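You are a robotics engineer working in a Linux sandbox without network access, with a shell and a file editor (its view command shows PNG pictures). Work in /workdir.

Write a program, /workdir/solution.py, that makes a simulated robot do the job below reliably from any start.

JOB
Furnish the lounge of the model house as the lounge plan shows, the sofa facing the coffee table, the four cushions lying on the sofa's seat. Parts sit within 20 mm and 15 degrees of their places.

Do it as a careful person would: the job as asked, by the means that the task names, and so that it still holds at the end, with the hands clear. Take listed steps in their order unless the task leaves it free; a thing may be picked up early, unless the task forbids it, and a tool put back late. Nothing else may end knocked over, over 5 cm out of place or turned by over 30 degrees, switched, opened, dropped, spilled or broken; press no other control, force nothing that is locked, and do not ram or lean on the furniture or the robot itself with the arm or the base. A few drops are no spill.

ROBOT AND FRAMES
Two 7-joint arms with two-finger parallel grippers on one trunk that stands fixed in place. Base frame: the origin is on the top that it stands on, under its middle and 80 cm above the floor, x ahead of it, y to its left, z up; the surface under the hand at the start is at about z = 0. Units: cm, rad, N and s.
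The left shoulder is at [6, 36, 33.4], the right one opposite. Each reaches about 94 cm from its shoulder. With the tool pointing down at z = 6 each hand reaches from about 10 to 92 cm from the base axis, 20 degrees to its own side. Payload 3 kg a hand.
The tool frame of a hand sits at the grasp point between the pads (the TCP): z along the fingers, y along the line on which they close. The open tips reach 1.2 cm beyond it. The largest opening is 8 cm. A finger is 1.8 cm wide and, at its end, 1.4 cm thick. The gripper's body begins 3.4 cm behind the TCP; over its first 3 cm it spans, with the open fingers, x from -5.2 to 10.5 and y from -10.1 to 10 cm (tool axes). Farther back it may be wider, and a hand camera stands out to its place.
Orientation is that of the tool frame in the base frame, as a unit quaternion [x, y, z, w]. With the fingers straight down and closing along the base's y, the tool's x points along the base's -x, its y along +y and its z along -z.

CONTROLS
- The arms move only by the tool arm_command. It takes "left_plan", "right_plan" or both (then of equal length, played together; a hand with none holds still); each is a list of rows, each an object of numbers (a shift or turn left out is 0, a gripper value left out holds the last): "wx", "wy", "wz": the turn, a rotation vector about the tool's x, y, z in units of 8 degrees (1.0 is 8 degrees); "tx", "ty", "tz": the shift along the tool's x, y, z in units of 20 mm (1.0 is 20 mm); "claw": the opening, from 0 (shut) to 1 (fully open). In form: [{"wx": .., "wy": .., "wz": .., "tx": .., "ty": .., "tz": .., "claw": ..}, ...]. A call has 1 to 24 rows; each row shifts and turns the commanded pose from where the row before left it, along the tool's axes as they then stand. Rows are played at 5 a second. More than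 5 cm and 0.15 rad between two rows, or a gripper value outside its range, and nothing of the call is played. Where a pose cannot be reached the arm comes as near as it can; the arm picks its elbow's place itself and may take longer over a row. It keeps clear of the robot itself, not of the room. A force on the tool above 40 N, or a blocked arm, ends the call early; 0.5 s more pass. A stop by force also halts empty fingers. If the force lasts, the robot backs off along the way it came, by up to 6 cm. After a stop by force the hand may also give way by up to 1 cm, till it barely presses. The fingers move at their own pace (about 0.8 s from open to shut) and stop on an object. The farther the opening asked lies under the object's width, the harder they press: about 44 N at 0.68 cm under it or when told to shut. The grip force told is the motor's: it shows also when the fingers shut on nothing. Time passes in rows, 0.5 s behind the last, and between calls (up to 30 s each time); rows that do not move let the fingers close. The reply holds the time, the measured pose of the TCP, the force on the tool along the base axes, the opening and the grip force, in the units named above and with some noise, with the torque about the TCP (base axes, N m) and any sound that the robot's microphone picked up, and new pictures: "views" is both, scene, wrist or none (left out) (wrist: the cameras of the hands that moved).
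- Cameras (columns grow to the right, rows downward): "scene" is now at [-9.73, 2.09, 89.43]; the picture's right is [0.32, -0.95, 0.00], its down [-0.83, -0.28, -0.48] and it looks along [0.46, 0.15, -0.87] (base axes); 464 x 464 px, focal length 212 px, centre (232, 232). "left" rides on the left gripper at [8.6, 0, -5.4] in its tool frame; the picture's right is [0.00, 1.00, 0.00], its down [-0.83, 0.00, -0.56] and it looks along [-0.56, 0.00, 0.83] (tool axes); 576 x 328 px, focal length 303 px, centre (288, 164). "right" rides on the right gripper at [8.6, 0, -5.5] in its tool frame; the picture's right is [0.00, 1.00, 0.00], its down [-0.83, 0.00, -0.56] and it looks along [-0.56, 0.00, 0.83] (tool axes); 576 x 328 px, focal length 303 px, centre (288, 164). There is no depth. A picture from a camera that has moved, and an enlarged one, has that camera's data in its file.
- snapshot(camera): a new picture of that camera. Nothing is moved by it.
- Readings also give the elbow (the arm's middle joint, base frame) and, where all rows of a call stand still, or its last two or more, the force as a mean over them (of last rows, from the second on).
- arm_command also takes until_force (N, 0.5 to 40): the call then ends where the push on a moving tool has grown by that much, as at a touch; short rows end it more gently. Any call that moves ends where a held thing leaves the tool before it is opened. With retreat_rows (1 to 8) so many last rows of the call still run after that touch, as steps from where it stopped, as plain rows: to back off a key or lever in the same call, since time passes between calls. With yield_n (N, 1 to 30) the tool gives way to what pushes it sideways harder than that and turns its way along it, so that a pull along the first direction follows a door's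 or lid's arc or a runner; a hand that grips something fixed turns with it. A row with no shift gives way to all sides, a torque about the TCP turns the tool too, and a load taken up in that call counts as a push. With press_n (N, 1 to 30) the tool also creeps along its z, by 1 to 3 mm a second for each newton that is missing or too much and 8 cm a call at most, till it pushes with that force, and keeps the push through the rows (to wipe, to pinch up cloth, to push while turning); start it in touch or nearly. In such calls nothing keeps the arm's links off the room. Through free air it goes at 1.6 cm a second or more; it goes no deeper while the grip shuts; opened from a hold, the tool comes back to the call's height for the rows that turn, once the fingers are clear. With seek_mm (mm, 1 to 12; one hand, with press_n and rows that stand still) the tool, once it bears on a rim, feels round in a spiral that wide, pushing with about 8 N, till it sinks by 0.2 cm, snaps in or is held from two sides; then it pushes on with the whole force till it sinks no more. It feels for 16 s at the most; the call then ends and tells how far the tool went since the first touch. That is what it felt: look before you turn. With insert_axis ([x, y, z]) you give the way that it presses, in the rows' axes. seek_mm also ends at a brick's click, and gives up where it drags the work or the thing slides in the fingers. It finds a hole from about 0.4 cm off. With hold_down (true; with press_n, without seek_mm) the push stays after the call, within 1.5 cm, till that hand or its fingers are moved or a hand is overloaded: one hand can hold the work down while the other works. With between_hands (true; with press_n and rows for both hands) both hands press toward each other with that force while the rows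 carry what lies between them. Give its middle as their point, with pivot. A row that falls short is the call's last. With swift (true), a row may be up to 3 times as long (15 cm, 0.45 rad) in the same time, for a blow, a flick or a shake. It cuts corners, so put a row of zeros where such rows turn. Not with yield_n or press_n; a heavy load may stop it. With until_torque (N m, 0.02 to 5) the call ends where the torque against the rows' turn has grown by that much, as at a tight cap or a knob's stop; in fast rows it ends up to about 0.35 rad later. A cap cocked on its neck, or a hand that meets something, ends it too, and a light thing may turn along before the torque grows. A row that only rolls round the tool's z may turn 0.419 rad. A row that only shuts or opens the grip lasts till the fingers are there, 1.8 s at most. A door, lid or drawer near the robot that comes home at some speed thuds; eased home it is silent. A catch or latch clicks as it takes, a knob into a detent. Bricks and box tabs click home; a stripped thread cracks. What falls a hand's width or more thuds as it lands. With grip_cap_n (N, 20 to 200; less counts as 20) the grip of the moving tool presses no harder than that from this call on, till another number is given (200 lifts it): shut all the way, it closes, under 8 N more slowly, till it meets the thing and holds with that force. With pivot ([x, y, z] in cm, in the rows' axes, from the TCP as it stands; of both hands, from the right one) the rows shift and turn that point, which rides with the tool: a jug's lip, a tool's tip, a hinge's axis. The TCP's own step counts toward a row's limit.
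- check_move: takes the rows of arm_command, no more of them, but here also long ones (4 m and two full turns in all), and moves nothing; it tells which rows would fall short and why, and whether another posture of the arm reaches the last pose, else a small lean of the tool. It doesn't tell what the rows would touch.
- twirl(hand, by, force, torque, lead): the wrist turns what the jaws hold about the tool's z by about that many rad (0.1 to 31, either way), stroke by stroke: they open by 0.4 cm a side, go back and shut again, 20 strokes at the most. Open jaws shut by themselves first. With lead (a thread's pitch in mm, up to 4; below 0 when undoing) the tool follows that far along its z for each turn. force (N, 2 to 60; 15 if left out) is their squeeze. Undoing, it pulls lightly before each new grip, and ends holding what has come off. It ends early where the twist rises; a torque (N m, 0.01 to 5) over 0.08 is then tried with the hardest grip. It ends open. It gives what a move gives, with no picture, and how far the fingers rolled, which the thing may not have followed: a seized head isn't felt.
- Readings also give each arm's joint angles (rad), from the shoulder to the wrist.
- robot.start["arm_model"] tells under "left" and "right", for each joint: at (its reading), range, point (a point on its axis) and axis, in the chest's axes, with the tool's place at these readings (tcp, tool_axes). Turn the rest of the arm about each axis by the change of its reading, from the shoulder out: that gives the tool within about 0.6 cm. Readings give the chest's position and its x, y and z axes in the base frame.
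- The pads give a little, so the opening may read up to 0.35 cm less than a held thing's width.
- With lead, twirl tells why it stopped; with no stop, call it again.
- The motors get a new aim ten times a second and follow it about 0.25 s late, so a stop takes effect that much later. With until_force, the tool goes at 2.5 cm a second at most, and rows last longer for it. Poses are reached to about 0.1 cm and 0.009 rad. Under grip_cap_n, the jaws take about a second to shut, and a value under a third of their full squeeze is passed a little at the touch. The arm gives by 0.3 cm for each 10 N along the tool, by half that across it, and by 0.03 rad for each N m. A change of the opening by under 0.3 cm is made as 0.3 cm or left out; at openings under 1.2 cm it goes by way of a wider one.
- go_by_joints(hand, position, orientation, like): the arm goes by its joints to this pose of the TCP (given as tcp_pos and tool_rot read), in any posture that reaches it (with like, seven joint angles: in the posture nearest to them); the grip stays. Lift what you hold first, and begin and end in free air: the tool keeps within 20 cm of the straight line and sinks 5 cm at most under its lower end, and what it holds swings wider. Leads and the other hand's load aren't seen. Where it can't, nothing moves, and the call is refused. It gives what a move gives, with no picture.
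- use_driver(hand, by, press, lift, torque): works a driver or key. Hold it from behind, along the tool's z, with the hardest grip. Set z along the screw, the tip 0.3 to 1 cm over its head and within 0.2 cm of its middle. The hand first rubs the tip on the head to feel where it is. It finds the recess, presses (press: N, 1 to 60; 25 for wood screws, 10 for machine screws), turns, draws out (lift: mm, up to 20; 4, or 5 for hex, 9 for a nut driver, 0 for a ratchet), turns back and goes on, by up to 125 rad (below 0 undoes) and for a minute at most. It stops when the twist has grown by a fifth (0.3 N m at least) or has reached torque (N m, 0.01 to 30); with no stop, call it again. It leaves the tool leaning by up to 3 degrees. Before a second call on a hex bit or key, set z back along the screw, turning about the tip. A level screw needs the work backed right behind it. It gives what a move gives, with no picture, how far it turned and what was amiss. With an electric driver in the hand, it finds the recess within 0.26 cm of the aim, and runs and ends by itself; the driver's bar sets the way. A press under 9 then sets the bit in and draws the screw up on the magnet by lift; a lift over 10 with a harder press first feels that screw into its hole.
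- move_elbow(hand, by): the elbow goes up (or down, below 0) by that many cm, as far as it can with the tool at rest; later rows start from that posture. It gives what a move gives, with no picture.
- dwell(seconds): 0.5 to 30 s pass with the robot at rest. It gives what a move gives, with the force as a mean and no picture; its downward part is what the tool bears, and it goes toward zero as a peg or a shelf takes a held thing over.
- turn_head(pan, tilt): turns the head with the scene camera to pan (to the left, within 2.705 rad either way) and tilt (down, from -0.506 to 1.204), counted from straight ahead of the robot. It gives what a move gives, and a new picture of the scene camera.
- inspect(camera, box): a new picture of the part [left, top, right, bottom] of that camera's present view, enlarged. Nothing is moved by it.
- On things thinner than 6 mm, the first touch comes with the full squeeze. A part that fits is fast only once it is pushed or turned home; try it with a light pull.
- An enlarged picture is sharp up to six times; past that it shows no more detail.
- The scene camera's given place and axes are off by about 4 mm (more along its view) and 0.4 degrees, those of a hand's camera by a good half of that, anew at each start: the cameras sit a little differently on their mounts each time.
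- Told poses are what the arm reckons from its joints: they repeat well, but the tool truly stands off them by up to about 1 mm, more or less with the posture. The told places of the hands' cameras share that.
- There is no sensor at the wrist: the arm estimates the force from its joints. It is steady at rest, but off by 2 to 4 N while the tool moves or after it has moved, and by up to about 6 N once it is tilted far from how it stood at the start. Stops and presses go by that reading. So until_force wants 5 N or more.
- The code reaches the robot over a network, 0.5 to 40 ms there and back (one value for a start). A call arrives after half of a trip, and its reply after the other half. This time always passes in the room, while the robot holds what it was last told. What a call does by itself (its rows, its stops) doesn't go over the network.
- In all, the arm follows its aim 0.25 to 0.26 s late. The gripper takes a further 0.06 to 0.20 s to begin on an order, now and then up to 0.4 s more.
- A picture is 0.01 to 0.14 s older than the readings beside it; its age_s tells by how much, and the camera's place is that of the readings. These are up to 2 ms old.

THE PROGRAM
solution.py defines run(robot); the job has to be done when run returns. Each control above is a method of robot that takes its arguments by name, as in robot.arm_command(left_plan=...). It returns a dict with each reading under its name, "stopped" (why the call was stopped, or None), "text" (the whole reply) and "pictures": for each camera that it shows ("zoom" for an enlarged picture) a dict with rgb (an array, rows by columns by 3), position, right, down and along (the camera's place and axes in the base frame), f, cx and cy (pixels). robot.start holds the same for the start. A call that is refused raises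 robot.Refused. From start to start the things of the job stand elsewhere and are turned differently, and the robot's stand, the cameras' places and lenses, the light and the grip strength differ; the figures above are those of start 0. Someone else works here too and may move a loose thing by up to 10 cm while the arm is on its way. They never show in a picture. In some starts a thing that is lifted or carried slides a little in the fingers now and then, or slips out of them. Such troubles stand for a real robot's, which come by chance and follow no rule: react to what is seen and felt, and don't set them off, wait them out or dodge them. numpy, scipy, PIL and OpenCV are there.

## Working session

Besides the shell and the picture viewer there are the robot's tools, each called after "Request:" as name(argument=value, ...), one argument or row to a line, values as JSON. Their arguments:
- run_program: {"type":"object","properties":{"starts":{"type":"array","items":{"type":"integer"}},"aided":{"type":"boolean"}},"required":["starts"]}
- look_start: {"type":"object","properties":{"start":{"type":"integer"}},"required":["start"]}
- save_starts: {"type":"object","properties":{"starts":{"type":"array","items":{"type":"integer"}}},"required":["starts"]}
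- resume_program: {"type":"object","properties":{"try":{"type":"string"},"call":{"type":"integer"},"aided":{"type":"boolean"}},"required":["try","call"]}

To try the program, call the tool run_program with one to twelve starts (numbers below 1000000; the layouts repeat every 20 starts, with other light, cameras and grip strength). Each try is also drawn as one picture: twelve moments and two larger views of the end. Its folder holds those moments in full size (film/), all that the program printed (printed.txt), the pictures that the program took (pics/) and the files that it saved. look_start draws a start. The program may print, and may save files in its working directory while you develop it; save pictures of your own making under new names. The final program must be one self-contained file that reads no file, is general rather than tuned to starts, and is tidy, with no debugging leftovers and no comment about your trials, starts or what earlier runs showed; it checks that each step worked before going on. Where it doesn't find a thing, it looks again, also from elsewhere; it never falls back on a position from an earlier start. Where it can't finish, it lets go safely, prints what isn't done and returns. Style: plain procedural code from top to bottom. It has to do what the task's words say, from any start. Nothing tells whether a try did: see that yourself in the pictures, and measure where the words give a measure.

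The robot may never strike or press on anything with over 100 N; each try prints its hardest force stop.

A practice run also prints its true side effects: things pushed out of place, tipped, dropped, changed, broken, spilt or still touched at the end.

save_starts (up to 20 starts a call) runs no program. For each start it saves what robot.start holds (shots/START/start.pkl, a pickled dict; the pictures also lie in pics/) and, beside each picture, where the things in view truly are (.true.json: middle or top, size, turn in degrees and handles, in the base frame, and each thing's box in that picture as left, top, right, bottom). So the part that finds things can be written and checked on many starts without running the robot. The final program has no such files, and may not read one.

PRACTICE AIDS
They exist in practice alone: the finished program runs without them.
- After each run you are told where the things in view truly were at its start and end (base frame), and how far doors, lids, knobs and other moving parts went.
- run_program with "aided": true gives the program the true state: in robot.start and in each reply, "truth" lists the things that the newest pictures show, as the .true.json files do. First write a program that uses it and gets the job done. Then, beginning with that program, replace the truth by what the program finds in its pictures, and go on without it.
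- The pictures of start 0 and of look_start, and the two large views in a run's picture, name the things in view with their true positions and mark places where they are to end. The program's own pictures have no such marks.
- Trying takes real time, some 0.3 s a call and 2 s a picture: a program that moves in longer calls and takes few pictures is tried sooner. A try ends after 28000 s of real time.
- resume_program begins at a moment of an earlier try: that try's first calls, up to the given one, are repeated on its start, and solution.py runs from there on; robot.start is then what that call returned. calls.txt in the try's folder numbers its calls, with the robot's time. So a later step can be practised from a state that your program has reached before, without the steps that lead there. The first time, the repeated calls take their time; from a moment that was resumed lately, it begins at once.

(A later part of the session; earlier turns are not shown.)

```bash
cd /workdir && cat src/g_work.py
```

```text
# ---------------------------------------------------------------- planning one move

def aim(part):
    """The pose to set a part down at: by its spot on the plan, following its base as far as the plan allows."""
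    spot, wanted = state.house @ pose(part.spot), state.house @ pose(part.spot + (0, part.nudge, 0))
    if part.base is not None:
        base = state.parts[part.base]
        turn = wrap(yaw_of(base.pose) - yaw_of(state.house), 360 / base.kind.symmetry)
        offset = part.spot + (0, part.nudge, 0) - (*base.spot[:2], 0)
        wanted = pose((*base.pose[:2, 3], 0), yaw_of(state.house) + turn) @ pose(offset)
    return pose((spot - wanted)[:3, 3] * (1 - 1.3 / max(1.3, distance(wanted, spot)))) @ wanted


def in_place(part, slack=0.0):
    """Whether a part stands well within the job's limits; a slack of up to 1 comes nearer to them."""
    if part.pose is None or not supported(part):
        return False
    turn = wrap(yaw_of(part.pose) - yaw_of(state.house), 360 / part.kind.symmetry)
    return (distance(part.pose, state.house @ pose(part.spot)) < 1.55 + 0.25 * slack
            and distance(part.pose, aim(part)) < 0.7 + 1.6 * slack ** 2 and lean_of(part.pose) < 10
            and abs(turn) < min(7.5 + 4.5 * slack, 40 * (1 + slack) / part.kind.radius))


def supported(part):
    """Whether what a part is to stand on or against is in its place."""
    return part.base is None or in_place(state.parts[part.base], 1)


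def leg_holds():
    """Tool poses in the console's frame that pinch one of its legs, from under its top round to over its feet."""
    turn, end, side, flip, slant = grid((0, 180), (-6.1, 6.1), [1.1], (90, 270), (42, 54, 90, 126, 138, 180)).T
    legs = pose(np.column_stack([end, side, np.where(slant <= 90, 1.45, 0.3)]), roll=-slant)
    return pose(yaw=turn) @ legs @ pose((0, 0, 0.6), flip) @ DOWN


def grasps(part, source, askew):
    """Tool poses that can take a part lying at a pose, their costs and the width that they span.

    They are square to the part or askew: a small part from any side, a table from end to end, a fallen lamp by its
    stem. An overturned coffee table is always taken from end to end, and a fallen console by a leg."""
    kind, lying, span = part.kind, fallen(source), part.kind.span if askew else part.kind.width
    outline = place(source, fill(kind.solids, 9))
    turns = ROUND if (askew or lying) and kind.radius < 2 else np.add(kind.turns, 90 * askew)
    offsets, grips = [0] if askew else kind.offsets, [kind.grip]
    if kind is COFFEE_TABLE and lean_of(source) > 60:
        turns, offsets, span = (90, 270), (-1.3, 0, 1.3), kind.span
    elif askew and lying and kind is LAMP:
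        grips, span = (1.8, 3.2, 4.6), LEG_SPAN
    elif askew and kind.radius < 2:
        source = pose((*outline.mean(0)[:2], outline[:, 2].min()))
    pitches = np.arange(-kind.pitch, kind.pitch + 1, 12) + 180 * (lean_of(source) > 120)
    turn, pitch, offset, grip = grid(turns, pitches, offsets, grips).T
    poses = source @ pose(np.outer(grip, (0, 0, 1)), turn) @ pose(np.outer(offset, (1, 0, 0)), pitch=pitch) @ DOWN
    if lying and kind is CONSOLE:
        poses, offset, span = source @ leg_holds(), 0, LEG_SPAN
    tips = place(poses, corners((-0.9, 0.9, -2, 2, 1.2, 1.2)))[..., 2].min(1)
    ground = np.maximum(outline[:, 2].min(), lying * np.minimum(state.fixed[cells(poses[:, :3, 3])], FLOOR))
    poses = raised(poses, np.maximum(0, ground + 0.03 - tips))
    cost = (180 - lean_of(poses)) / 15 + abs(offset) / kind.radius * 3 + 5 * abs(poses[:, 2, 1])
    for failed in part.failed:
        alike = distance(poses, failed) < 0.8
        cost += alike * (4 * (angle_between(poses, failed) < 20) + 2 * (abs(poses[:, :3, 1] @ failed[:3, 1]) > 0.9))
    cost += 100 * ((abs(poses[:, 2, 1]) > 0.2) | (lean_of(poses) < 125))
    return poses, cost, span


def crowding(maps, poses, points):
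    """A cost that grows as a body comes near the things on the map, and is 100 or more where it runs into them."""
    points = place(poses, points)
    index = cells(points)
    overlaps = np.array([np.maximum(heights[index] - points[..., 2], 0).max(-1) for heights in maps])
    return (10, 3, 1.2, 0.5) @ np.minimum(overlaps[:4], 1.5) + 0.12 * overlaps[4] + 100 * (overlaps[0] > 1.2)


def plan_moves(part, source, targets, extra=0.0, askew=False):
    """The ways to take a part from a pose to any of the targets, each with its cost."""
    picks, costs, span = grasps(part, source, askew)
    without, whole = height_map(part), height_map(part)
    stamp(whole, source, part.kind.solids)
    without, whole = [[widened(heights, margin) for margin in (0, 0.2, 0.5, 0.9, 1.4)] for heights in (without, whole)]
    taking, releasing = [fill(finger_solids(span + gap), 0.4) for gap in (PICK_GAP, RELEASE_GAP)]
    costs = costs + crowding(without, picks, taking) + 2 * crowding(whole, picks, HAND_UNDERSIDE)
    kept = np.argsort(costs)[:120]
    picks, costs = picks[kept], costs[kept]
    drops = targets[:, None] @ np.linalg.inv(source) @ picks
    costs = costs + [crowding(without, each, releasing) + 2 * crowding(without, each, HAND_UNDERSIDE) for each in drops]
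    occupied = (shortfall(without[0], targets, fill(part.kind.solids[:1], 0.5)) > 0.4) & ~fallen(targets)
    costs += (extra + 100 * occupied)[:, None]
    moves = []
    for hand in SIDE:
        total = costs + (180 - lean_of(drops)) / 15 + abs(twist(hand, picks)[0] - twist(hand, drops)[0]) / 250
        total += sum(np.maximum(strain(hand, poses), strain(hand, raised(poses, 6))) for poses in (picks, drops))
        total += 0.5 * (distance(tool(hand), parking(hand)) < 3)
        for index, best in enumerate(total.argmin(0)):
            moves.append(SimpleNamespace(cost=total[best, index], hand=hand, span=span,
                                         grasp=picks[index], release=drops[best, index]))
    return moves


def onward(part, stops, targets, extra=0.0):
    """What it costs to take a part on from each of the stops to any of the targets."""
    return np.array([3 + min(move.cost for move in plan_moves(part, stop, targets, extra)) for stop in stops])


def handover_poses(part, avoid=None):
    """Upright poses at a few free, level spots that both arms reach, well away from a point if one is given.

    A fallen table needs so much room that flat things on the bench are put up with."""
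    spots = place(state.house, grid(np.arange(-28, 8, 1.0), np.arange(-62, -4, 1.0), [0]))
    spots[:, 2] = state.fixed[cells(spots)]
    heights, bare = height_map(part), 0.55 if fallen(part.pose) and part.kind.radius > 2 else 0.1
    on_floor, on_bench, in_the_open = [cv2.distanceTransform(np.uint8(free), cv2.DIST_L2, 5)[cells(spots)] * CELL
                                       for free in (abs(heights - FLOOR) < 0.1, heights < bare, heights < 6.5)]
    room = np.maximum(on_floor, on_bench) - part.kind.radius
    cost = sum(strain(hand, pose(spots + (0, 0, 8)) @ DOWN) for hand in SIDE) + 3 * ramp(room, 6, 0)
    cost += 1000 * (room < 0.5) + 2 * ramp(in_the_open, 13, 7) + np.linalg.norm(spots - part.last_seen, axis=1) / 40
    if avoid is not None:
        cost += 10 * ramp(np.linalg.norm(spots - avoid, axis=1), 14, 6)
    chosen = []
    for _ in range(3):
        chosen.append(spots[np.argmin(cost)])
        cost += 2 * (np.linalg.norm(spots - chosen[-1], axis=1) < 6)
    turns = np.arange(0, 360 if fallen(part.pose) else 360 / part.kind.symmetry, 45)
    return np.vstack([pose(spot, turns) for spot in chosen])


def choose_move(part, limit, avoid=None):
    """The cheapest move under a limit that the robot can make, or None.

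    It goes straight to the part's place, a little farther off its neighbour if a finger needs that, or else to a spot
    where the other hand or another grasp can take the part. A part that has fallen over is first stood up at such
    a spot, from upside down by way of its side. A part that is hemmed in may be taken there askew. With a point to
    avoid, the part is only set aside."""
    kind, stops = part.kind, handover_poses(part, avoid)
    if avoid is not None or fallen(part.pose):
        goals = stops @ rest_of(kind, part.pose).then
        extra = onward(part, goals, stops @ rest_of(kind, goals[0]).then).clip(0, 30) if fallen(goals[0]) else 0.0
        stops = stops @ pose(rest_of(kind, part.pose).pose[:3, 3] - part.pose[:3, 3]) @ part.pose
    else:
        shift, turn = grid(np.unique([0, 0.2 * np.sign(part.nudge)]), np.arange(0, 360, 360 / kind.symmetry)).T
        goals, extra = aim(part) @ pose(np.outer(shift, (0, 1, 0)), turn), 25 * abs(shift)
    later = onward(part, stops, goals, extra)
    moves = plan_moves(part, part.pose, goals, extra) + plan_moves(part, part.pose, stops, later)
    if kind.span:
        risk = 20 if kind is PALM and not fallen(part.pose) else 5
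        moves += plan_moves(part, part.pose, stops, later + risk, askew=True)
    for move in sorted(moves, key=lambda move: move.cost)[:30]:
        if move.cost < limit:
            make_way(move.hand)
            there = route(move.hand, tool(move.hand), hover(part, move.grasp))
            on = route(move.hand, move.grasp, move.release, part, np.linalg.inv(part.pose) @ move.grasp)
            if reachable(move.hand, [*thinned(there, 10), move.grasp, *thinned(on, 11), move.release]):
                return move
    return None


# ---------------------------------------------------------------- making one move

def hover(part, grasp):
    return raised(grasp, 5 + 0.7 * part.kind.radius)


def holding(hand, part):
    """Whether no loss was felt and the opening fits the part; a leg or a stem is too thin to tell from nothing."""
    lost = "left the tool" in (state.readings["stopped"] or "")
    return not lost and min(part.kind.width, part.span) - 0.65 < opening(hand) < part.span + 0.55


def pick(part, hand, grasp):
    """Takes hold of a part after a last look at it. Returns the tool's pose in the part's frame, or None.

    A part that this look misses has to be found again. If it is then still in the same place, it was only hidden."""
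    hold = np.linalg.inv(part.pose) @ grasp
    if not glide(hand, hover(part, grasp)):
        part.failed.append(grasp)
        return None
    seen = glance(hand, part, part.pose)
    if seen is not None:
        note(part, seen)
    elif all(distance(part.pose, earlier) > 0.5 for earlier in part.missed):
        print(f"The {part.name} isn't seen where it was.")
        part.missed.append(part.pose)
        return None
    grasp = part.pose @ hold
    set_jaws(hand, part.span + PICK_GAP)
    if move_over(hand, grasp) and lower(hand, grasp) < part.kind.spare:
        hold = np.linalg.inv(part.pose) @ tool(hand)
        set_jaws(hand, 0, part.kind.force)
        if holding(hand, part):
            return hold
    print(f"The fingers didn't get hold of the {part.name}.")
    part.failed.append(grasp)
    withdraw(hand, part)
    return None


def withdraw(hand, part):
    """Opens the fingers a little and rises straight out of the way; from a leg it first backs out under the top."""
    if opening(hand) < part.span + PICK_GAP - 0.2:
        set_jaws(hand, max(opening(hand), part.span - 0.1) + RELEASE_GAP)
    if part.span == LEG_SPAN:
        follow(hand, [tool(hand) @ pose((0, 0, -2.5))], 0.7)
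    end = hover(part, tool(hand))
    rise(hand, 2.5, 0.7)
    follow(hand, [end], 2)
    sweep = fill(finger_solids(8) + finger_solids(5), 0.7)
    rise(hand, max(0, shortfall(widened(height_map(), 1), tool(hand), sweep) + 1))
    set_jaws(hand, 8)


def carry(part, hand, hold, target):
    """Carries a held part to above a target pose; True if it arrives in the fingers."""
    path = route(hand, tool(hand), target @ hold, part, hold)
    return rise(hand, 1.2, 0.5) and follow(hand, path, 2.0) and holding(hand, part)


def put_down(hand, part, hold):
    """Sets a part that can't be carried on down at the nearest free spot, or else where it is."""
    options = handover_poses(part) @ rest_of(part.kind, tool(hand) @ np.linalg.inv(hold)).pose
    carry(part, hand, hold, options[np.argmin(angle_between(options @ hold, tool(hand)))])
    if holding(hand, part):
        lower(hand, raised(tool(hand), hold[2, 3] - tool(hand)[2, 3] - 0.3))


def make_move(part, move):
    """One try at moving a part. Afterwards its pose is known again, or None if it has to be looked for.

    If something stops it on the way, the lounge is measured anew."""
    hand, part.span = move.hand, move.span
    target = move.release @ np.linalg.inv(move.grasp) @ part.pose
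    hold = pick(part, hand, move.grasp)
    if hold is None:
        return
    release = raised(target @ hold, 0.12 if part.kind is CUSHION else -0.3)
    arrived = carry(part, hand, hold, target) and move_over(hand, release, 1.0) and lower(hand, release) < 1.3
    blocked = holding(hand, part) and not arrived
    if blocked:
        print(f"The {part.name} can't be set down where it was to go.")
        part.failed.append(move.grasp)
        put_down(hand, part, hold)
    elif not holding(hand, part):
        print(f"The {part.name} slipped out of the fingers.")
    resting = tool(hand) @ np.linalg.inv(hold)
    part.pose, part.last_seen = None, place(resting, [part.kind.key])[0]
    part.last_seen[2] = min(part.last_seen[2], 5)
    withdraw(hand, part)
    if distance(resting, target) < 1.5:
        seen = glance(hand, part, raised(resting, target[2, 3] - resting[2, 3]))
        if seen is not None:
            note(part, seen)
    if blocked:
        check_lounge()


# ---------------------------------------------------------------- the job

def check_house():
    """Follows the house if it has been shifted, for it stands loose on the bench."""
    views = scan(place(state.house, [(-11, -24, FLOOR)])[0])
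    if views:
        seeds = pose(grid(*[np.arange(-6, 6.1, 0.4)] * 2, [0])) @ state.house
        found, score = refine(house_model(), seeds, views, 0.4, (0.3, 0.7, 0, 0, 0), (-11, -24, 0))
        if score > 0.6 and distance(found, state.house) > 0.5:
            fix_house(found)


def check_lounge():
    """Measures every part in the lounge anew."""
    views = scan(place(state.house, [(0, -10, 3)])[0], 1.4, 90)
    for part in state.parts.values():
        if part.pose is not None and distance(part.pose, state.house @ pose(part.spot)) < 5:
            fits = sightings(part, views, part.last_seen, 1.5)
            if fits:
                note(part, fits[0][0])
            if not in_place(part) or not fits:
                locate(part)


def set_aside(part, avoid):
    """Takes a part to a free spot away from a point; True if it has left where it was."""
    origin = part.pose if locate(part) else None
    for _ in range(3):
        move = None if part.pose is None else choose_move(part, 90, avoid)
        if move is None:
            break
        make_move(part, move)
        if locate(part) and distance(part.pose, origin) > 3:
            return True
    return False


def riders(piece):
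    """The smaller parts that stand on a piece."""
    return [other for other in state.parts.values() if other.pose is not None
            and other.kind.radius < piece.kind.radius and other.pose[2, 3] > piece.pose[2, 3] + 1
            and inside(other.pose[None, :3, 3], piece.pose, piece.kind.solids, 0.6)[0]]


def make_room(part):
    """Sets aside the largest pieces that hem a part in or hide it, each after its riders, till the part can follow.

    The lamp is so tall that it can be in the hand's way from farther off."""
    near = [other for other in state.parts.values()
            if other is not part and other.kind is not SOFA and other.pose is not None
            and inside(part.last_seen[None], other.pose, other.kind.solids, 11 if other.kind is LAMP else 5)[0]]
    near.sort(key=lambda other: -np.ptp(fill(other.kind.solids, 9), axis=0).sum())
    for sequence in [(*riders(piece), piece, part) for piece in near[:2]]:
        if all(set_aside(each, part.last_seen) for each in sequence):
            return


def furnish():
    """Moves the parts in the plan's order, then checks them all, and goes round again for what is amiss.

    A part that is hemmed in waits for a later round, when its neighbours may be gone; at last room is made for it."""
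    for limit, slack in ((10, 0), (20, 0.3), (40, 0.5), (90, 0.6), (90, 0.8), (90, 0.9), (90, 1)):
        for part in state.parts.values():
            for _ in range(7):
                if in_place(part, slack) or not supported(part) or not locate(part) or in_place(part, slack):
                    break
                move = choose_move(part, max(limit, 40) if state.fixed[cells(part.last_seen)] else limit)
                if move is None:
                    break
                make_move(part, move)
            if 0.5 <= slack < 1 and part.last_seen is not None and supported(part) and not in_place(part, 1):
                make_room(part)
        check_house()
        check_lounge()
        if all(in_place(part, slack) for part in state.parts.values()):
            return


def let_go():
    """Sets down whatever a hand still holds, opens it and lifts it clear."""
    for hand in SIDE:
        if opening(hand) < 7.5:
            if state.readings[hand + "_grasp_force"] > 5:
                lower(hand, raised(tool(hand), 1.3 - tool(hand)[2, 3]))
                set_jaws(hand, opening(hand) + RELEASE_GAP)
            rise(hand, 10, 1)


def get_ready():
    """Lifts both hands out of the way, opens them and checks their cameras."""
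    for hand in SIDE:
        rise(hand, 47 - tool(hand)[2, 3])
    for hand in SIDE:
        follow(hand, [parking(hand, 47)])
        set_jaws(hand, 8)
        calibrate(hand)


def run(robot):
    state.robot, state.readings, state.random = robot, robot.start, np.random.default_rng(0)
    state.cameras, state.clutter, state.parts = {}, np.zeros((0, 3)), {}
    for name, kind, spot, base, nudge in PLAN:
        state.parts[name] = SimpleNamespace(name=name, kind=kind, spot=np.array(spot), base=base, nudge=nudge,
                                            pose=None, last_seen=None, span=None, failed=[], missed=[], mistaken=[])
    try:
        get_ready()
        house = find_house()
        if house is None:
            print("Not done: the model house wasn't found, so nothing was moved.")
            return
        fix_house(house)
        survey(0)
        furnish()
        for hand in SIDE:
            park(hand)
    except robot.Refused as refusal:
        print("The robot refused a command:", refusal)
        let_go()
    left = [part.name for part in state.parts.values() if not in_place(part, 1)]
    print("Not done: " + ", ".join(left) if left else "The lounge is furnished as the plan shows.")
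```

```bash
cd /workdir && dev/build.sh debug && cat dev/debug.py && cat dev/short.sh && cat src/a_base.py src/b_models.py
```

```text
1358 solution.py


# ======== debug wrapper (practice only)
import pickle, time, functools
KN={'miniature grey sofa':SOFA,'miniature cushion':CUSHION,'miniature console table':CONSOLE,'miniature potted palm':PALM,'miniature floor lamp':LAMP,'miniature coffee table':COFFEE_TABLE}
LOG=[]; DB=SimpleNamespace(truth=[],calls=0,t0=time.time(),file=None,tag='',n=0,all={})
def say(*a): print('[%3d]'%DB.calls,*a,file=DB.file,flush=True)
def r2(v,n=2): return np.round(np.asarray(v,float),n).tolist()
class Proxy:
    def __init__(s,r): s.r=r; s.start=r.start; s.Refused=r.Refused
    def __getattr__(s,n):
        def f(**k):
            DB.calls+=1; out=getattr(s.r,n)(**k)
            if n in('snapshot','inspect'): DB.truth=out.get('truth') or []
            if out.get('stopped'): say('   STOP',n,out['stopped'],'w',[out.get(h+'_gripper_width') for h in SIDE])
            snd=[l for l in out['text'].split('\n') if 'sound' in l or 'heard' in l]
            if snd: say('   SOUND',snd)
            if n=='check_move' and 'short' in out['text']: say('   CHECK',list(k)[0],len(list(k.values())[0]),'rows',out['text'][out['text'].find('('):][:110])
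            if n=='go_by_joints' and abs(np.subtract(state.readings[k['hand']+'_joint angles'],k['like'])).max()>.9: say('   BYJOINTS',k['hand'],state.readings[k['hand']+'_tcp_pos'],state.readings[k['hand']+'_joint angles'])
            return out
        return f
def terr(kind,P):
    if P is None: return 'none'
    c=[t for t in DB.truth if KN.get(t['name']) is kind]
    if not c: return 'at %s (no truth)'%r2(P[:3,3],1)
    t=min(c,key=lambda t:np.linalg.norm(np.array(t['centre'])-P[:3,3]))
    return 'err %s yaw %.0f lean %.0f/%s'%(','.join('%.2f'%x for x in place(P,[(0,0,t['size'][2]/2)])[0]-t['centre']),wrap(yaw_of(P)-t['yaw']-90,360/kind.symmetry),lean_of(P),t['tilt'])
def hook(name,after,before=None):
    f=globals()[name]
    def g(*a,**k):
        if before: before(*a,**k)
        out=f(*a,**k)
        try: after(out,*a,**k)
        except Exception as e: say('DEBUGERR',name,repr(e))
        return out
    globals()[name]=g
def _mv(out,picture,camera,hidden):
    p=dict(picture); p['rgb']=cv2.imencode('.png',p['rgb'])[1]; out.id=len(LOG)
    LOG.append(dict(picture=p,shift=camera.shift,hidden=hidden,truth=DB.truth,call=DB.calls,readings={k:v for k,v in state.readings.items() if k not in('pictures','truth')},tag=DB.tag))
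hook('make_view',_mv)
EV=[]
def tag(t): return lambda *a,**k: setattr(DB,'tag',t+' '+' '.join(x.name for x in a if hasattr(x,'name')))
hook('calibrate',lambda o,h: say('calib',h,r2(state.cameras[h].shift),state.cameras[h].sure),tag('calib'))
hook('fix_house',lambda _,o: say('house',r2(o[:3,3]),r2(yaw_of(o))))
hook('scan',lambda o,t,zoom=1,yaw=0,slant=0:(say(' scan',r2(t,1),round(zoom,1),yaw,'views',[v.id for v in o]),EV.append(('scan',[v.id for v in o],t,zoom,state.clutter.astype(np.float32)))),tag('scan'))
def _se(o,kind,views,spots,count,hd):
    nm=[k for k,v in KN.items() if v is kind][0][10:]
    if o and o[0][1]>kind.least-.06 or len(spots)<2000: say('   search'+' PERCHED'*bool(hd>0),nm,'; '.join('%.2f %s'%(s,terr(kind,p))+(' tint %.2f'%blueness(p,views) if kind is CUSHION else '') if i<count and s>kind.least-.06 else '%.2f'%s for i,(p,s) in enumerate([x for x in o if kind is not CUSHION or len(spots)<2000 or lean_of(x[0])<45][:count+1])))
hook('search',_se)
def _rf(o,*a,**k): DB.last=o
hook('refine',_rf)
hook('glance',lambda o,h,part,e:(say('  glance',part.name,'#%d'%(len(LOG)-1),'%.2f'%DB.last[1],terr(part.kind,DB.last[0]),'' if o is not None else 'REJECTED'),EV.append(('glance',len(LOG)-1,part.name,e))),tag('glance'))
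hook('check_house',lambda o: say('HOUSE CHECK %.2f'%DB.last[1],r2(DB.last[0][:3,3]),r2(yaw_of(DB.last[0])),'was',r2(state.house[:3,3]),r2(yaw_of(state.house))))
DB.pm=[]
hook('plan_moves',lambda o,*a,**k: DB.pm.append(min(m.cost for m in o) if o else 999))
def _pm(o,part,limit,avoid=None):
    aside=avoid is not None
    o=o and (o.hand+' ASKEW'*bool(abs(o.cost-DB.pm[-1])<1e-6 and part.kind.span),o.grasp,o.release)
    say(' plan'+' ASIDE'*aside,part.name,'direct/via',r2(DB.pm[-3 if part.kind.span else -2:],1),*((o[0],'pick',r2(o[1][:3,3],1),'yaw %.0f lean %.0f'%(yaw_of(o[1]),180-lean_of(o[1])),'drop',r2(o[2][:3,3],1),'yaw %.0f lean %.0f'%(yaw_of(o[2]),180-lean_of(o[2]))) if o else ['NONE']))
hook('choose_move',_pm)
hook('follow',lambda o,h,poses,*a,**k: o or state.readings['stopped'] or say('   FELL SHORT',h,r2(tool(h)[:3,3],1),'of',r2(poses[-1][:3,3],1),'elbows',state.readings['left_elbow'],state.readings['right_elbow'],'q',state.readings[h+'_joint angles'],[l for l in state.readings['text'].split('\n') if 'short' in l or 'reach' in l]))
hook('lower',lambda o,h,t: say('  lower stop %.2f'%o,'F',state.readings[h+'_contact_force']))
hook('pick',lambda o,part,h,*a: say('  pick','ok' if o is not None else 'FAILED','w',opening(h)))
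hook('park',lambda o,h: abs(np.subtract(state.readings[h+'_joint angles'],PARKED_JOINTS)).max()>.1 and say('  PARKED ODD',h,state.readings[h+'_joint angles']))
hook('carry',lambda o,part,h,*a: say('  carry',o,'w',opening(h),'at',r2(tool(h)[:3,3],1)))
hook('make_move',lambda o,part,*a: say('MOVED',part.name,in_place(part),'t=%.0f clock %.0f'%(time.time()-DB.t0,state.readings['clock'])))
_run=run
def run(robot):
    DB.file=open('log.txt','w')
    try:
        _run(Proxy(robot))
    finally:
        pickle.dump(dict(views=LOG,events=EV,house=getattr(state,'house',None)),open('log.pkl','wb'))
        import resource; say('END t=%.0f cpu=%.0f rss=%d'%(time.time()-DB.t0,time.process_time(),resource.getrusage(0).ru_maxrss/1024))
#!/bin/bash
# only what went wrong in a run
grep -a "STOP\|FAILED\|REJECTED\|NONE\|SOUND\|FELL\|BYJOINTS\|CHECK\|MOVED.*False\|carry False\|END" $1/log.txt | grep -v "as much as was asked" | sed 's/ the commanded pose.*//; s/arm_command stopped in //' | cut -c1-${W:-150} | head -${N:-25}
"""Furnishes the lounge of the model house as the lounge plan shows.

Lengths are in cm and angles in degrees. A pose is a 4 x 4 matrix in the robot's base frame.
"""
from types import SimpleNamespace

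import cv2
import numpy as np
from scipy.ndimage import maximum_filter1d
from scipy.spatial import cKDTree
from scipy.spatial.transform import Rotation


# ---------------------------------------------------------------- geometry

def pose(position=(0, 0, 0), yaw=0.0, pitch=0.0, roll=0.0):
    """Poses from positions and angles; all arguments broadcast."""
    position = np.asarray(position, float)
    yaw, pitch, roll, _ = np.broadcast_arrays(yaw, pitch, roll, position[..., 0])
    angles = np.radians(np.stack([yaw, pitch, roll], -1).reshape(-1, 3))
    result = np.tile(np.eye(4), yaw.shape + (1, 1))
    result[..., :3, :3] = Rotation.from_euler("ZYX", angles).as_matrix().reshape(yaw.shape + (3, 3))
    result[..., :3, 3] = position
    return result


def place(poses, points):
    """The points of a body at each of its poses."""
    return np.asarray(points, float) @ np.swapaxes(poses[..., :3, :3], -1, -2) + poses[..., None, :3, 3]


def raised(poses, height):
    return pose(np.multiply.outer(height, (0, 0, 1))) @ poses


def wrap(angle, period=360):
    return (angle + period / 2) % period - period / 2


def yaw_of(poses):
    return np.degrees(np.arctan2(-poses[..., 0, 1], poses[..., 1, 1]))


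def lean_of(poses):
    """The angle between a pose's z axis and straight up."""
    return np.degrees(np.arccos(np.clip(poses[..., 2, 2], -1, 1)))


def fallen(poses):
    return lean_of(poses) > 25


def distance(a, b):
    return np.linalg.norm(a[..., :3, 3] - b[..., :3, 3], axis=-1)


def angle_between(a, b):
    return np.degrees(np.arccos(np.clip(((a[..., :3, :3] * b[..., :3, :3]).sum((-1, -2)) - 1) / 2, -1, 1)))


def ramp(value, low, high):
    """0 at low, 1 at high, straight between."""
    return np.clip((value - low) / (high - low), 0, 1)


def grid(*axes):
    return np.stack(np.meshgrid(*axes, indexing="ij"), -1).reshape(-1, len(axes)).astype(float)


def corners(box):
    """Boxes are given as (x0, x1, y0, y1, z0, z1)."""
    return grid(*np.reshape(box, (3, 2)))


def fill(boxes, spacing):
    return np.vstack([grid(*[np.linspace(low, high, int(np.ceil((high - low) / spacing)) + 1)
                             for low, high in np.reshape(box, (3, 2))]) for box in boxes])


def edges(chain, count):
    """Samples (point, direction) along a chain of straight edges, count to each."""
    chain, share = np.array(chain, float), (np.arange(count)[:, None] + 0.5) / count
    return np.vstack([np.hstack([a + share * (b - a), np.tile((b - a) / np.linalg.norm(b - a), (count, 1))])
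                      for a, b in zip(chain, chain[1:])])


def rectangle(x0, x1, y0, y1, z, count):
    return edges([(x0, y0, z), (x1, y0, z), (x1, y1, z), (x0, y1, z), (x0, y0, z)], count)


def circle(radius, z, count):
    angle = np.linspace(0, 2 * np.pi, count, endpoint=False)
    cos, sin = np.cos(angle), np.sin(angle)
    return np.stack([radius * cos, radius * sin, np.full(count, z), -sin, cos, np.zeros(count)], 1)


# ---------------------------------------------------------------- the shapes of the hand, the house and the parts
# A model is what a camera sees of a thing: a list of features (colour class or None for edges, weight, samples).
# Solids are the boxes that it fills. A thing's frame lies under its middle, with x along a part's length.

def finger_model():
    lines = np.vstack([edges([(0.9, 4.05, 0.93), (0.9, 4.85, 0.93)], 8),
                       edges([(0.9, 4.95, 0.8), (0.9, 4.95, -0.5)], 8),
                       edges([(0.9, 4.8, -0.62), (0.9, 4.3, -1.14)], 4),
                       edges([(0.9, 5.45, 0.8), (0.9, 5.45, -0.5)], 4)])
    pad = fill([(0.9, 0.9, 3.9, 4.7, -0.5, 0.7)], 0.4)
    return [("dark", 0.3, np.vstack([pad, pad * [1, -1, 1]])),
            (None, 0.7, np.vstack([lines, lines * [1, -1, 1, 1, -1, 1]]))]


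def finger_solids(opening):
    return [(-half, half, *sorted((side * opening / 2, side * (opening / 2 + thick))), back, front)
            for side in (1, -1)
            for half, thick, back, front in ((0.9, 1.4, -0.7, 1.2), (1.1, 2.0, -1.7, -0.7), (1.3, 2.7, -3.4, -1.7))]


def house_model():
    return [("wood", 0.3, fill([(-19.3, -19.3, -35, 10, 1.2, 1.2), (-19, 4, -35.3, -35.3, 1.2, 1.2)], 2)),
            ("not wood", 0.15, fill([(-22.5, -22.5, -35, 10, 0, 0)], 2)),
            ("grey", 0.15, fill([(-15.2, -11.7, -30.8, -25.9, 9.1, 9.1)], 1.2)),
            (None, 0.4, edges([(-20, 10, 1.2), (-20, -36, 1.2), (10, -36, 1.2)], 24)),
            (None, 0.15, rectangle(-15.74, -11.15, -31.3, -25.4, 9.1, 6))]


def sofa_model():
    arms = [np.vstack([edges([(x, 2.6, 3.7), (x, -2.2, 3.7)], 5) for x in (9.65 * side, 9.25 * side)])
            for side in (1, -1)]
    seams = np.vstack([edges([(0, 2.6, 2.1), (0, -1.2, 2.1)], 8), edges([(0, -1.7, 3.75), (0, -2.8, 3.75)], 3)])
    back = np.vstack([edges([(-8, y, 3.7), (8, y, 3.7)], 8) for y in (-1.6, -2.3, -2.85)])
    return [("grey", 0.3, fill([(-9, 9, -2.3, 2.3, 3, 3)], 2.3)), (None, 0.15, arms[0]), (None, 0.15, arms[1]),
            (None, 0.12, seams), (None, 0.2, back), (None, 0.08, edges([(-8, 2.8, 2), (8, 2.8, 2)], 8))]


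def top_model(colour, weight, x, y, z):
    """A level rectangle of one colour, reaching x and y to either side."""
    return [(colour, weight, grid(np.linspace(0.3 - x, x - 0.3, 5), np.linspace(0.3 - y, y - 0.3, 3), [z]))] + [
        (None, 0.2, side) for side in np.split(rectangle(-x, x, -y, y, z, 9), 4)]


def fallen_table_model(x, y, z, *underside):
    """A table with a frame of legs at each end, reaching x and y to either side and z up to its top."""
    rim = edges([(-x, y, z), (x, y, z)], 16)
    return [*(underside or [("dark", 0.08, rim), (None, 0.3, rim)])] + [
        (None, 0.3, edges([(end, y, z - 0.15), (end, y, 0.1), (end, -y, 0.1), (end, -y, 0.6 * z)], 6))
        for end in (-x, x)]


def edgewise_cushion_model():
    lens = [(0, -1, 0.4), (0, -0.6, 0.68), (0, 0, 0.79), (0, 0.6, 0.68), (0, 1, 0.4)]
    return [("grey", 0.3, fill([(0, 0, -0.6, 0.6, 0.3, 0.5)], 0.3)), (None, 0.2, edges(lens, 3)),
            (None, 0.2, edges(np.multiply(lens, (1, 1, -1)) + (0, 0, 0.8), 3)),
            ("not grey", 0.15, grid([0], (-0.8, 0, 0.8), (-0.4, 1.2))),
            ("not grey", 0.15, grid([0], (-1.4, 1.4), (0.3, 0.5)))]


def lamp_model():
    return [("dark", 0.2, np.vstack([circle(0.75, 0.5, 10), circle(0.35, 0.5, 5)])),
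            ("not dark", 0.1, circle(1.8, 0, 12)),
            ("white", 0.04, fill([(-1.33, -1.17, 0.17, 0.33, 0.45, 0.45)], 0.2)),
            (None, 0.03, rectangle(-1.42, -1.05, 0.06, 0.44, 0.5, 2)),
            (None, 0.25, circle(1.05, 0.42, 20)), (None, 0.25, circle(0.77, 8.33, 16)),
            (None, 0.13, circle(1.1, 6.4, 16))]


def fallen_lamp_model():
    return [("dark", 0.15, grid([-0.3], np.linspace(-0.8, 0.8, 5), [0.25])),
            ("not dark", 0.15, grid([0], (-0.6, 0.6), np.linspace(1.5, 5.5, 5))),
            ("not dark", 0.08, grid([0], (-1.6, 1.6), [0.25])),
            ("pale", 0.15, grid([-0.6], (-0.5, 0, 0.5), (6.8, 7.4, 8))),
            (None, 0.2, edges([(0, 0, 1), (0, 0, 6)], 15)),
            (None, 0.12, np.vstack([circle(1.05, z, 16)[5:12] for z in (0, 0.48)])),
            (None, 0.1, np.vstack([edges([(0, 1.1 * side, 6.4), (0, 0.77 * side, 8.33)], 6) for side in (1, -1)])),
            (None, 0.1, np.vstack([circle(1.1, 6.4, 16)[5:12], circle(0.77, 8.33, 16)[5:12]]))]


def palm_leaves():
    blade = np.vstack([circle(0.3, 0, 8), circle(0.12, 0, 3)])[:, [2, 0, 1]]
    stems = ((-3, 0.3, 1.62, 10), (69, 0.7, 1.37, 45), (143, 0.5, 1.52, 30), (217, 0.62, 1.6, 40),
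             (283, 0.66, 1.53, 43))
    return np.vstack([place(pose(yaw=turn) @ pose((out, 0, z), pitch=lean), blade) for turn, out, z, lean in stems])


def palm_model():
    return [("leaf", 0.55, palm_leaves()), ("not leaf", 0.3, circle(1.6, 1.5, 12)),
            ("dark", 0.07, circle(0.2, 0.55, 6)), (None, 0.08, circle(0.4, 0.6, 12))]


def upturned_palm_model():
    leaves = palm_leaves()
    return [("leaf", 0.4, leaves[np.hypot(*leaves.T[:2]) > 0.55]), ("not leaf", 0.2, circle(1.6, 1.5, 12)),
            ("grey", 0.2, circle(0.22, 0, 6)), ("not dark", 0.05, circle(0.15, 0, 6)),
            (None, 0.15, circle(0.36, 0, 12))]


def fallen_palm_model():
    sides = np.vstack([edges([(0, 0.33 * side, 0), (0, 0.42 * side, 0.6)], 4) for side in (1, -1)])
    return [("leaf", 0.4, grid([0], (-0.55, 0, 0.55), (1.25, 1.5, 1.75))),
            ("not leaf", 0.2, circle(1.5, 0, 12)[:, [2, 0, 1]] + (0, 0, 1.4)),
            ("grey", 0.25, grid([-0.25], (-0.18, 0, 0.18), (0.15, 0.4))),
            (None, 0.15, np.vstack([sides, circle(0.33, 0, 12)[4:9]]))]


def rest(model, height=0.0, pitch=0, roll=0, doubt=(0, 0, 0), then=pose()):
    """A way for a part to stand or lie, and by how much its height, pitch and roll may differ from that.

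    Then is how it is set down next: upright or nearly so, or on its side if one turn of the hand can't stand it up."""
    return SimpleNamespace(model=model, pose=pose((0, 0, height), 0, pitch, roll), doubt=doubt, then=then)


DOWN = pose(pitch=180)
HAND = [(-2.3, 2.3, -10.3, 10.3, -11, -3.4), (-5.4, -2, -2, 2, -9, -4.3), (2, 11, -2.3, 2.3, -11, -4.8),
        (-5.5, 5.5, -5.5, 5.5, -26, -11)]
HAND_POINTS = np.vstack([fill(HAND[:3], 5)] + [circle(5.5, z, 8)[:, :3] for z in (-12, -20, -28)])
HAND_UNDERSIDE = fill([face for x0, x1, y0, y1, z0, z1 in HAND
                       for face in ((x0, x1, y0, y1, z1, z1), (x0, x0, y0, y1, z0, z1), (x1, x1, y0, y1, z0, z1))], 1.2)
PICK_GAP, RELEASE_GAP, LEG_SPAN = 0.9, 0.55, 0.6
BLUE_TINT = 0.085
SIDE = {"left": 1, "right": -1}
SHOULDER, UPPER_ARM, FOREARM = np.array([6, 36, 33.4]), 32.7, 39.3
PARKED_JOINTS = [-0.35, -0.54, -0.28, 1.87, -0.15, 1.78, -0.09]

FLOOR = 1.2
HOUSE_SOLIDS = [(-20, 20, -36, 36, 0, FLOOR),
                (9.95, 17, -6.7, 0.1, 0, 2.9), (10.33, 17, -14.1, 7.35, 0, 2.9),  # hearth
                (11.2, 17, -6.5, -0.2, 0, 7), (12.5, 18.5, -12.2, 5.5, 0, 13.5),  # mantle, fireplace
                (12.5, 18.3, -6.4, -0.26, 0, 41.2),  # chimney
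                (16.1, 17.1, -34, 34, 0, 7), (6, 17, -34.5, -33, 0, 7), (6, 17, 33, 34.5, 0, 7),  # walls
                (13.4, 18.5, -33.5, -26.9, 0, 19.5), (13.4, 18.5, 24, 33.5, 0, 19.5),  # back pillars
                (-15.74, -11.15, -31.3, -25.4, 0, 9.1),  # front pillar
                (-10, 5.6, 13, 24, 0, 5.7),  # dining set
                (-15, 60, -150, -80, 0, 30), (-25, 60, 50, 150, 0, 42), (27, 60, -80, 50, 0, 42)]  # the workshop

# The kinds of part.
#   rests: the ways it stands or lies, upright first           least: the score that a close look must reach
#   key: the point that the camera aims at                     symmetry: how many turns about z look alike
#   grip: the height of the grasp point                        spare: how much higher it may be if a finger touches
#   turns, offsets, pitch: the grasps allowed                  force: the limit of the grip in N
#   width: across the grasp                                    span: its width when taken askew, if it can be
# The palm is taken across its narrow side, where its leaves don't tip it.
ROUND = range(0, 360, 15)
SOFA = SimpleNamespace(
    rests=[rest(sofa_model())], least=0.68, key=(0, 0, 3), symmetry=1, radius=10.1,
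    solids=[(-9.7, 9.7, -2.9, 2.9, 0, 2.1), (-9.7, 9.7, -2.9, -1.6, 0, 3.9),
            (-9.7, -8.3, -2.9, 2.9, 0, 3.9), (8.3, 9.7, -2.9, 2.9, 0, 3.9)],
    grip=1.9, spare=0.8, turns=(0, 180), offsets=(0, -2, 2, -4, 4), pitch=24,
    force=40, width=5.8, span=None)
COFFEE_TABLE = SimpleNamespace(
    rests=[rest(top_model("wood", 0.1, 3.4, 1.9, 2.1)),
           rest(top_model("wood", 0.1, 3.4, 1.9, 2.1), 1.7, pitch=33, doubt=(0.2, 4, 2)),
           rest(fallen_table_model(2.95, 1.85, 1.75), 1.9, roll=90, doubt=(0.1, 1, 5),
                then=pose((0, 0, 0.6), roll=18)),
           rest(top_model("dark", 0.3, 3.4, 1.9, 1.85), 2.1, roll=180, then=pose((0, 0, 2.1), roll=96))],
    least=0.6, key=(0, 0, 2.1), symmetry=2, radius=3.9,
    solids=[(-3.4, 3.4, -1.9, 1.9, 0, 2.1)],
    grip=2.0, spare=0.8, turns=(0, 180), offsets=(0, -1, 1, -2, 2), pitch=84,
    force=30, width=3.8, span=6.8)
CONSOLE = SimpleNamespace(
    rests=[rest(top_model("wood", 0.1, 6.2, 1.2, 3.7)),
           rest(fallen_table_model(6.1, 1.1, 3.35), 1.2, roll=90, doubt=(0.1, 1, 7),
                then=pose((0, 0, 0.2), roll=10)),
           rest(fallen_table_model(6.1, 1.1, 3.35), 0.9, roll=50, doubt=(0.1, 1, 7)),
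           rest(fallen_table_model(6.1, 1.1, 3.35, *top_model("dark", 0.2, 6.2, 1.2, 3.45)), 3.7, roll=180,
                then=pose((0, 0, 1.2), roll=90))],
    least=0.58, key=(0, 0, 3.7), symmetry=2, radius=6.3,
    solids=[(-6.2, 6.2, -1.2, 1.2, 0, 3.7)],
    grip=3.6, spare=0.8, turns=(0, 180), offsets=(0, -1, 1, -2, 2, -3.5, 3.5, -4.8, 4.8), pitch=36,
    force=30, width=2.4, span=None)
CUSHION = SimpleNamespace(
    rests=[rest(top_model("grey", 0.3, 1, 1, 0.42)), rest(edgewise_cushion_model(), 1.05, pitch=90)],
    least=0.58, key=(0, 0, 0.6), symmetry=4, radius=1.4,
    solids=[(-1.05, 1.05, -1.05, 1.05, 0, 0.8)],
    grip=1.23, spare=0.3, turns=(0, 90, 180, 270), offsets=(0, -0.5, 0.5), pitch=48,
    force=20, width=2.0, span=2.6)
LAMP = SimpleNamespace(
    rests=[rest(lamp_model(), doubt=(0, 1.5, 1.5)), rest(fallen_lamp_model(), 1.1, pitch=90, doubt=(0, 1.5, 0))],
    least=0.55, key=(0, 0, 3.5), symmetry=1, radius=1.1,
    solids=[(-1.45, 1.05, -1.05, 1.05, 0, 0.5), (-0.2, 0.2, -0.2, 0.2, 0, 7), (-1.1, 1.1, -1.1, 1.1, 6.3, 8.35)],
    grip=7.2, spare=1.2, turns=ROUND, offsets=(0,), pitch=84,
    force=20, width=2.15, span=2.15)
PALM = SimpleNamespace(
    rests=[rest(palm_model()), rest(fallen_palm_model(), 0.36, pitch=75),
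           rest(upturned_palm_model(), 2.05, pitch=186, then=pose((0, 0, 1.65), pitch=115) @ pose(yaw=120))],
    least=0.58, key=(0, 0, 1.5), symmetry=1, radius=1.0,
    solids=[(-0.45, 0.45, -0.45, 0.45, 0, 1), (-0.9, 0.6, -1.05, 1.05, 1, 2.1)],
    grip=1.35, spare=0.8, turns=(38, 50, 62, 74, 218, 230, 242, 254), offsets=(0,), pitch=84,
    force=20, width=2.0, span=2.0)

# The lounge plan in the house's frame, in the order of work: name, kind, spot, the part that it stands on or against,
# and how far toward the coffee table it is shifted, counted from that part, to leave room for a finger.
PLAN = [("lamp", LAMP, (9.25, -16.8, FLOOR), None, 0),
        ("sofa", SOFA, (-1.0, -10.5, FLOOR), None, 0.3),
        ("coffee table", COFFEE_TABLE, (-1.0, -1.8, FLOOR), None, 0),
        ("back blue cushion", CUSHION, (4.8, -9.78, FLOOR + 2.1), "sofa", 0.7),
        ("back grey cushion", CUSHION, (1.0, -9.78, FLOOR + 2.1), "sofa", 0.7),
        ("front grey cushion", CUSHION, (-3.0, -9.78, FLOOR + 2.1), "sofa", 0.7),
        ("front blue cushion", CUSHION, (-6.8, -9.78, FLOOR + 2.1), "sofa", 0.7),
        ("console", CONSOLE, (-1.0, -15.55, FLOOR), "sofa", -1.2),
        ("palm", PALM, (2.5, -15.6, FLOOR + 3.7), "console", 0.05)]

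state = SimpleNamespace()
```

Request:
resume_program(
  try="053_start186",
  call=507,
  aided=true,
)

```text
start 186: the program ran to its end; ended at 3009 s after 1705 calls; force stops 0; side effects: none; picture: runs/055_start186/film.png
truly, at the start (base frame, cm): miniature grey sofa middle [30.0, 53.0, 3.2], turned 0.0 degrees; miniature console table middle [30.6, 9.9, 1.9], turned -81.0 degrees; miniature floor lamp middle [23.4, -3.3, 4.2], turned 88.0 degrees; miniature coffee table middle [39.6, 3.4, 1.1], turned -105.0 degrees; miniature box tree middle [59.7, 41.3, 12.8], turned -90.0 degrees; model house middle [45.0, 51.0, 20.6], turned -90.0 degrees; miniature log middle [58.9, 42.8, 4.7], turned -90.0 degrees; miniature log middle [59.0, 43.5, 4.4], turned -90.0 degrees; miniature dining chair middle [45.9, 65.9, 3.5], turned -90.0 degrees; miniature dining chair middle [42.4, 66.0, 3.5], turned -90.0 degrees; miniature log middle [58.7, 42.0, 4.4], turned -90.0 degrees; miniature log middle [58.7, 43.4, 3.5], turned -90.0 degrees; miniature dining table middle [42.8, 69.4, 3.4], turned -90.0 degrees; keep box lid middle [65.6, -10.0, 5.9], turned to -0.0 degrees (shut 0.0, open 105.0); miniature dining chair middle [42.5, 73.3, 3.5], turned 89.0 degrees; miniature dining chair middle [45.8, 73.6, 3.5], turned 90.0 degrees
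truly, at the end (base frame, cm): miniature grey sofa middle [44.1, 40.9, 3.2], turned -90.0 degrees; miniature cushion middle [38.1, 42.2, 3.7], turned 91.0 degrees; miniature cushion middle [45.8, 42.3, 3.7], turned -90.0 degrees; miniature cushion middle [42.0, 42.2, 3.7], turned -179.0 degrees; miniature cushion middle [49.7, 42.4, 3.7], turned 0.0 degrees; miniature console table middle [23.0, 2.7, 2.0], turned 93.0 degrees; miniature potted palm middle [37.6, -9.3, 1.1], turned -146.0 degrees; miniature floor lamp middle [54.3, 34.2, 5.4], turned -91.0 degrees; miniature coffee table middle [44.0, 49.3, 2.3], turned -90.0 degrees
truly, parts that move: keep box lid turns from 0 (shut) to 105 (open) degrees: -0 at the start, -0 to -0 on the way, -0 at the end; curing box door turns from 0 (shut) to 115 (open) degrees: 0 at the start, 0 to 0 on the way, 0 at the end; miniature lamp switch slides from 0 (shut) to 4 (open) mm: 0 at the start, 0 to 0 on the way, 0 at the end
The console isn't seen where it was.
The fingers didn't get hold of the console.
Not done: console, palm
```

```bash
cd /workdir && grep -a "plan\|MOVED\|pick\|STOP\|carry\|END\|glance\|lower" runs/055_start186/log.txt | cut -c1-200 | head -150
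```

```text
[105]  plan back blue cushion direct/via [8.4, 9.9, 13.1] left pick [50.5, -5.7, 1.2] yaw -23 lean 0 drop [50.3, 42.3, 4.5] yaw 1 lean 0
[108]   glance back blue cushion #40 0.90 err 0.04,-0.03,-0.00 yaw 2 lean 0/3 
[112]   lower stop 0.13 F [-2.1, 1.9, 4.3]
[113]   pick ok w 1.96
[116]   carry True w 1.93 at [50.6, 42.3, 7.7]
[119]   lower stop 0.00 F [-1.0, 2.3, -0.6]
[125]   glance back blue cushion #41 0.87 err 0.11,-0.07,-0.00 yaw 1 lean 0/0 
[125] MOVED back blue cushion True t=898 clock 1071
[201]  plan console direct/via [266.1, 19.2] left pick [42.5, 33.4, 5.2] yaw 48 lean 0 drop [29.2, 2.3, 4.0] yaw -87 lean 0
[204]   glance console #70 0.79 err 0.05,0.07,-0.05 yaw 1 lean 180/180 
[209]   lower stop -0.06 F [-1.0, 1.9, -0.3]
[210]   pick ok w 0.17
[213]   carry True w 0.17 at [29.2, 2.4, 6.0]
[216]    STOP arm_command stopped in row 12 (left hand): the force on the tool changed by as much as was asked; the commanded pose now lies on the row's line, as far along as the tool got w [0.17, 8.0
[216]   lower stop 0.29 F [-1.1, 1.6, 1.4]
[223]   glance console #71 0.63 err 0.04,0.25,-0.15 yaw 1 lean 180/169 
[223] MOVED console False t=1029 clock 1197
[462]  plan console direct/via [4.6, 6.9] left pick [23.0, 2.5, 3.6] yaw 3 lean 0 drop [44.0, 34.6, 4.8] yaw 1 lean 0
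[466]   glance console #160 0.47 err 0.08,0.11,-0.15 yaw -4 lean 0/169 REJECTED
[466]   pick FAILED w 8.01
[466] MOVED console False t=1356 clock 1486
[527]  plan console direct/via [4.5, 6.9] left pick [27.8, 2.8, 3.6] yaw -177 lean 0 drop [48.8, 34.7, 4.8] yaw -179 lean 0
[531]   glance console #181 0.46 err -0.13,0.03,-0.15 yaw 1 lean 0/169 REJECTED
[536]   lower stop 0.01 F [-2.7, 2.2, 0.2]
[542]   pick FAILED w 7.95
[542] MOVED console False t=1455 clock 1597
[1705] END t=3111 cpu=750 rss=619
```

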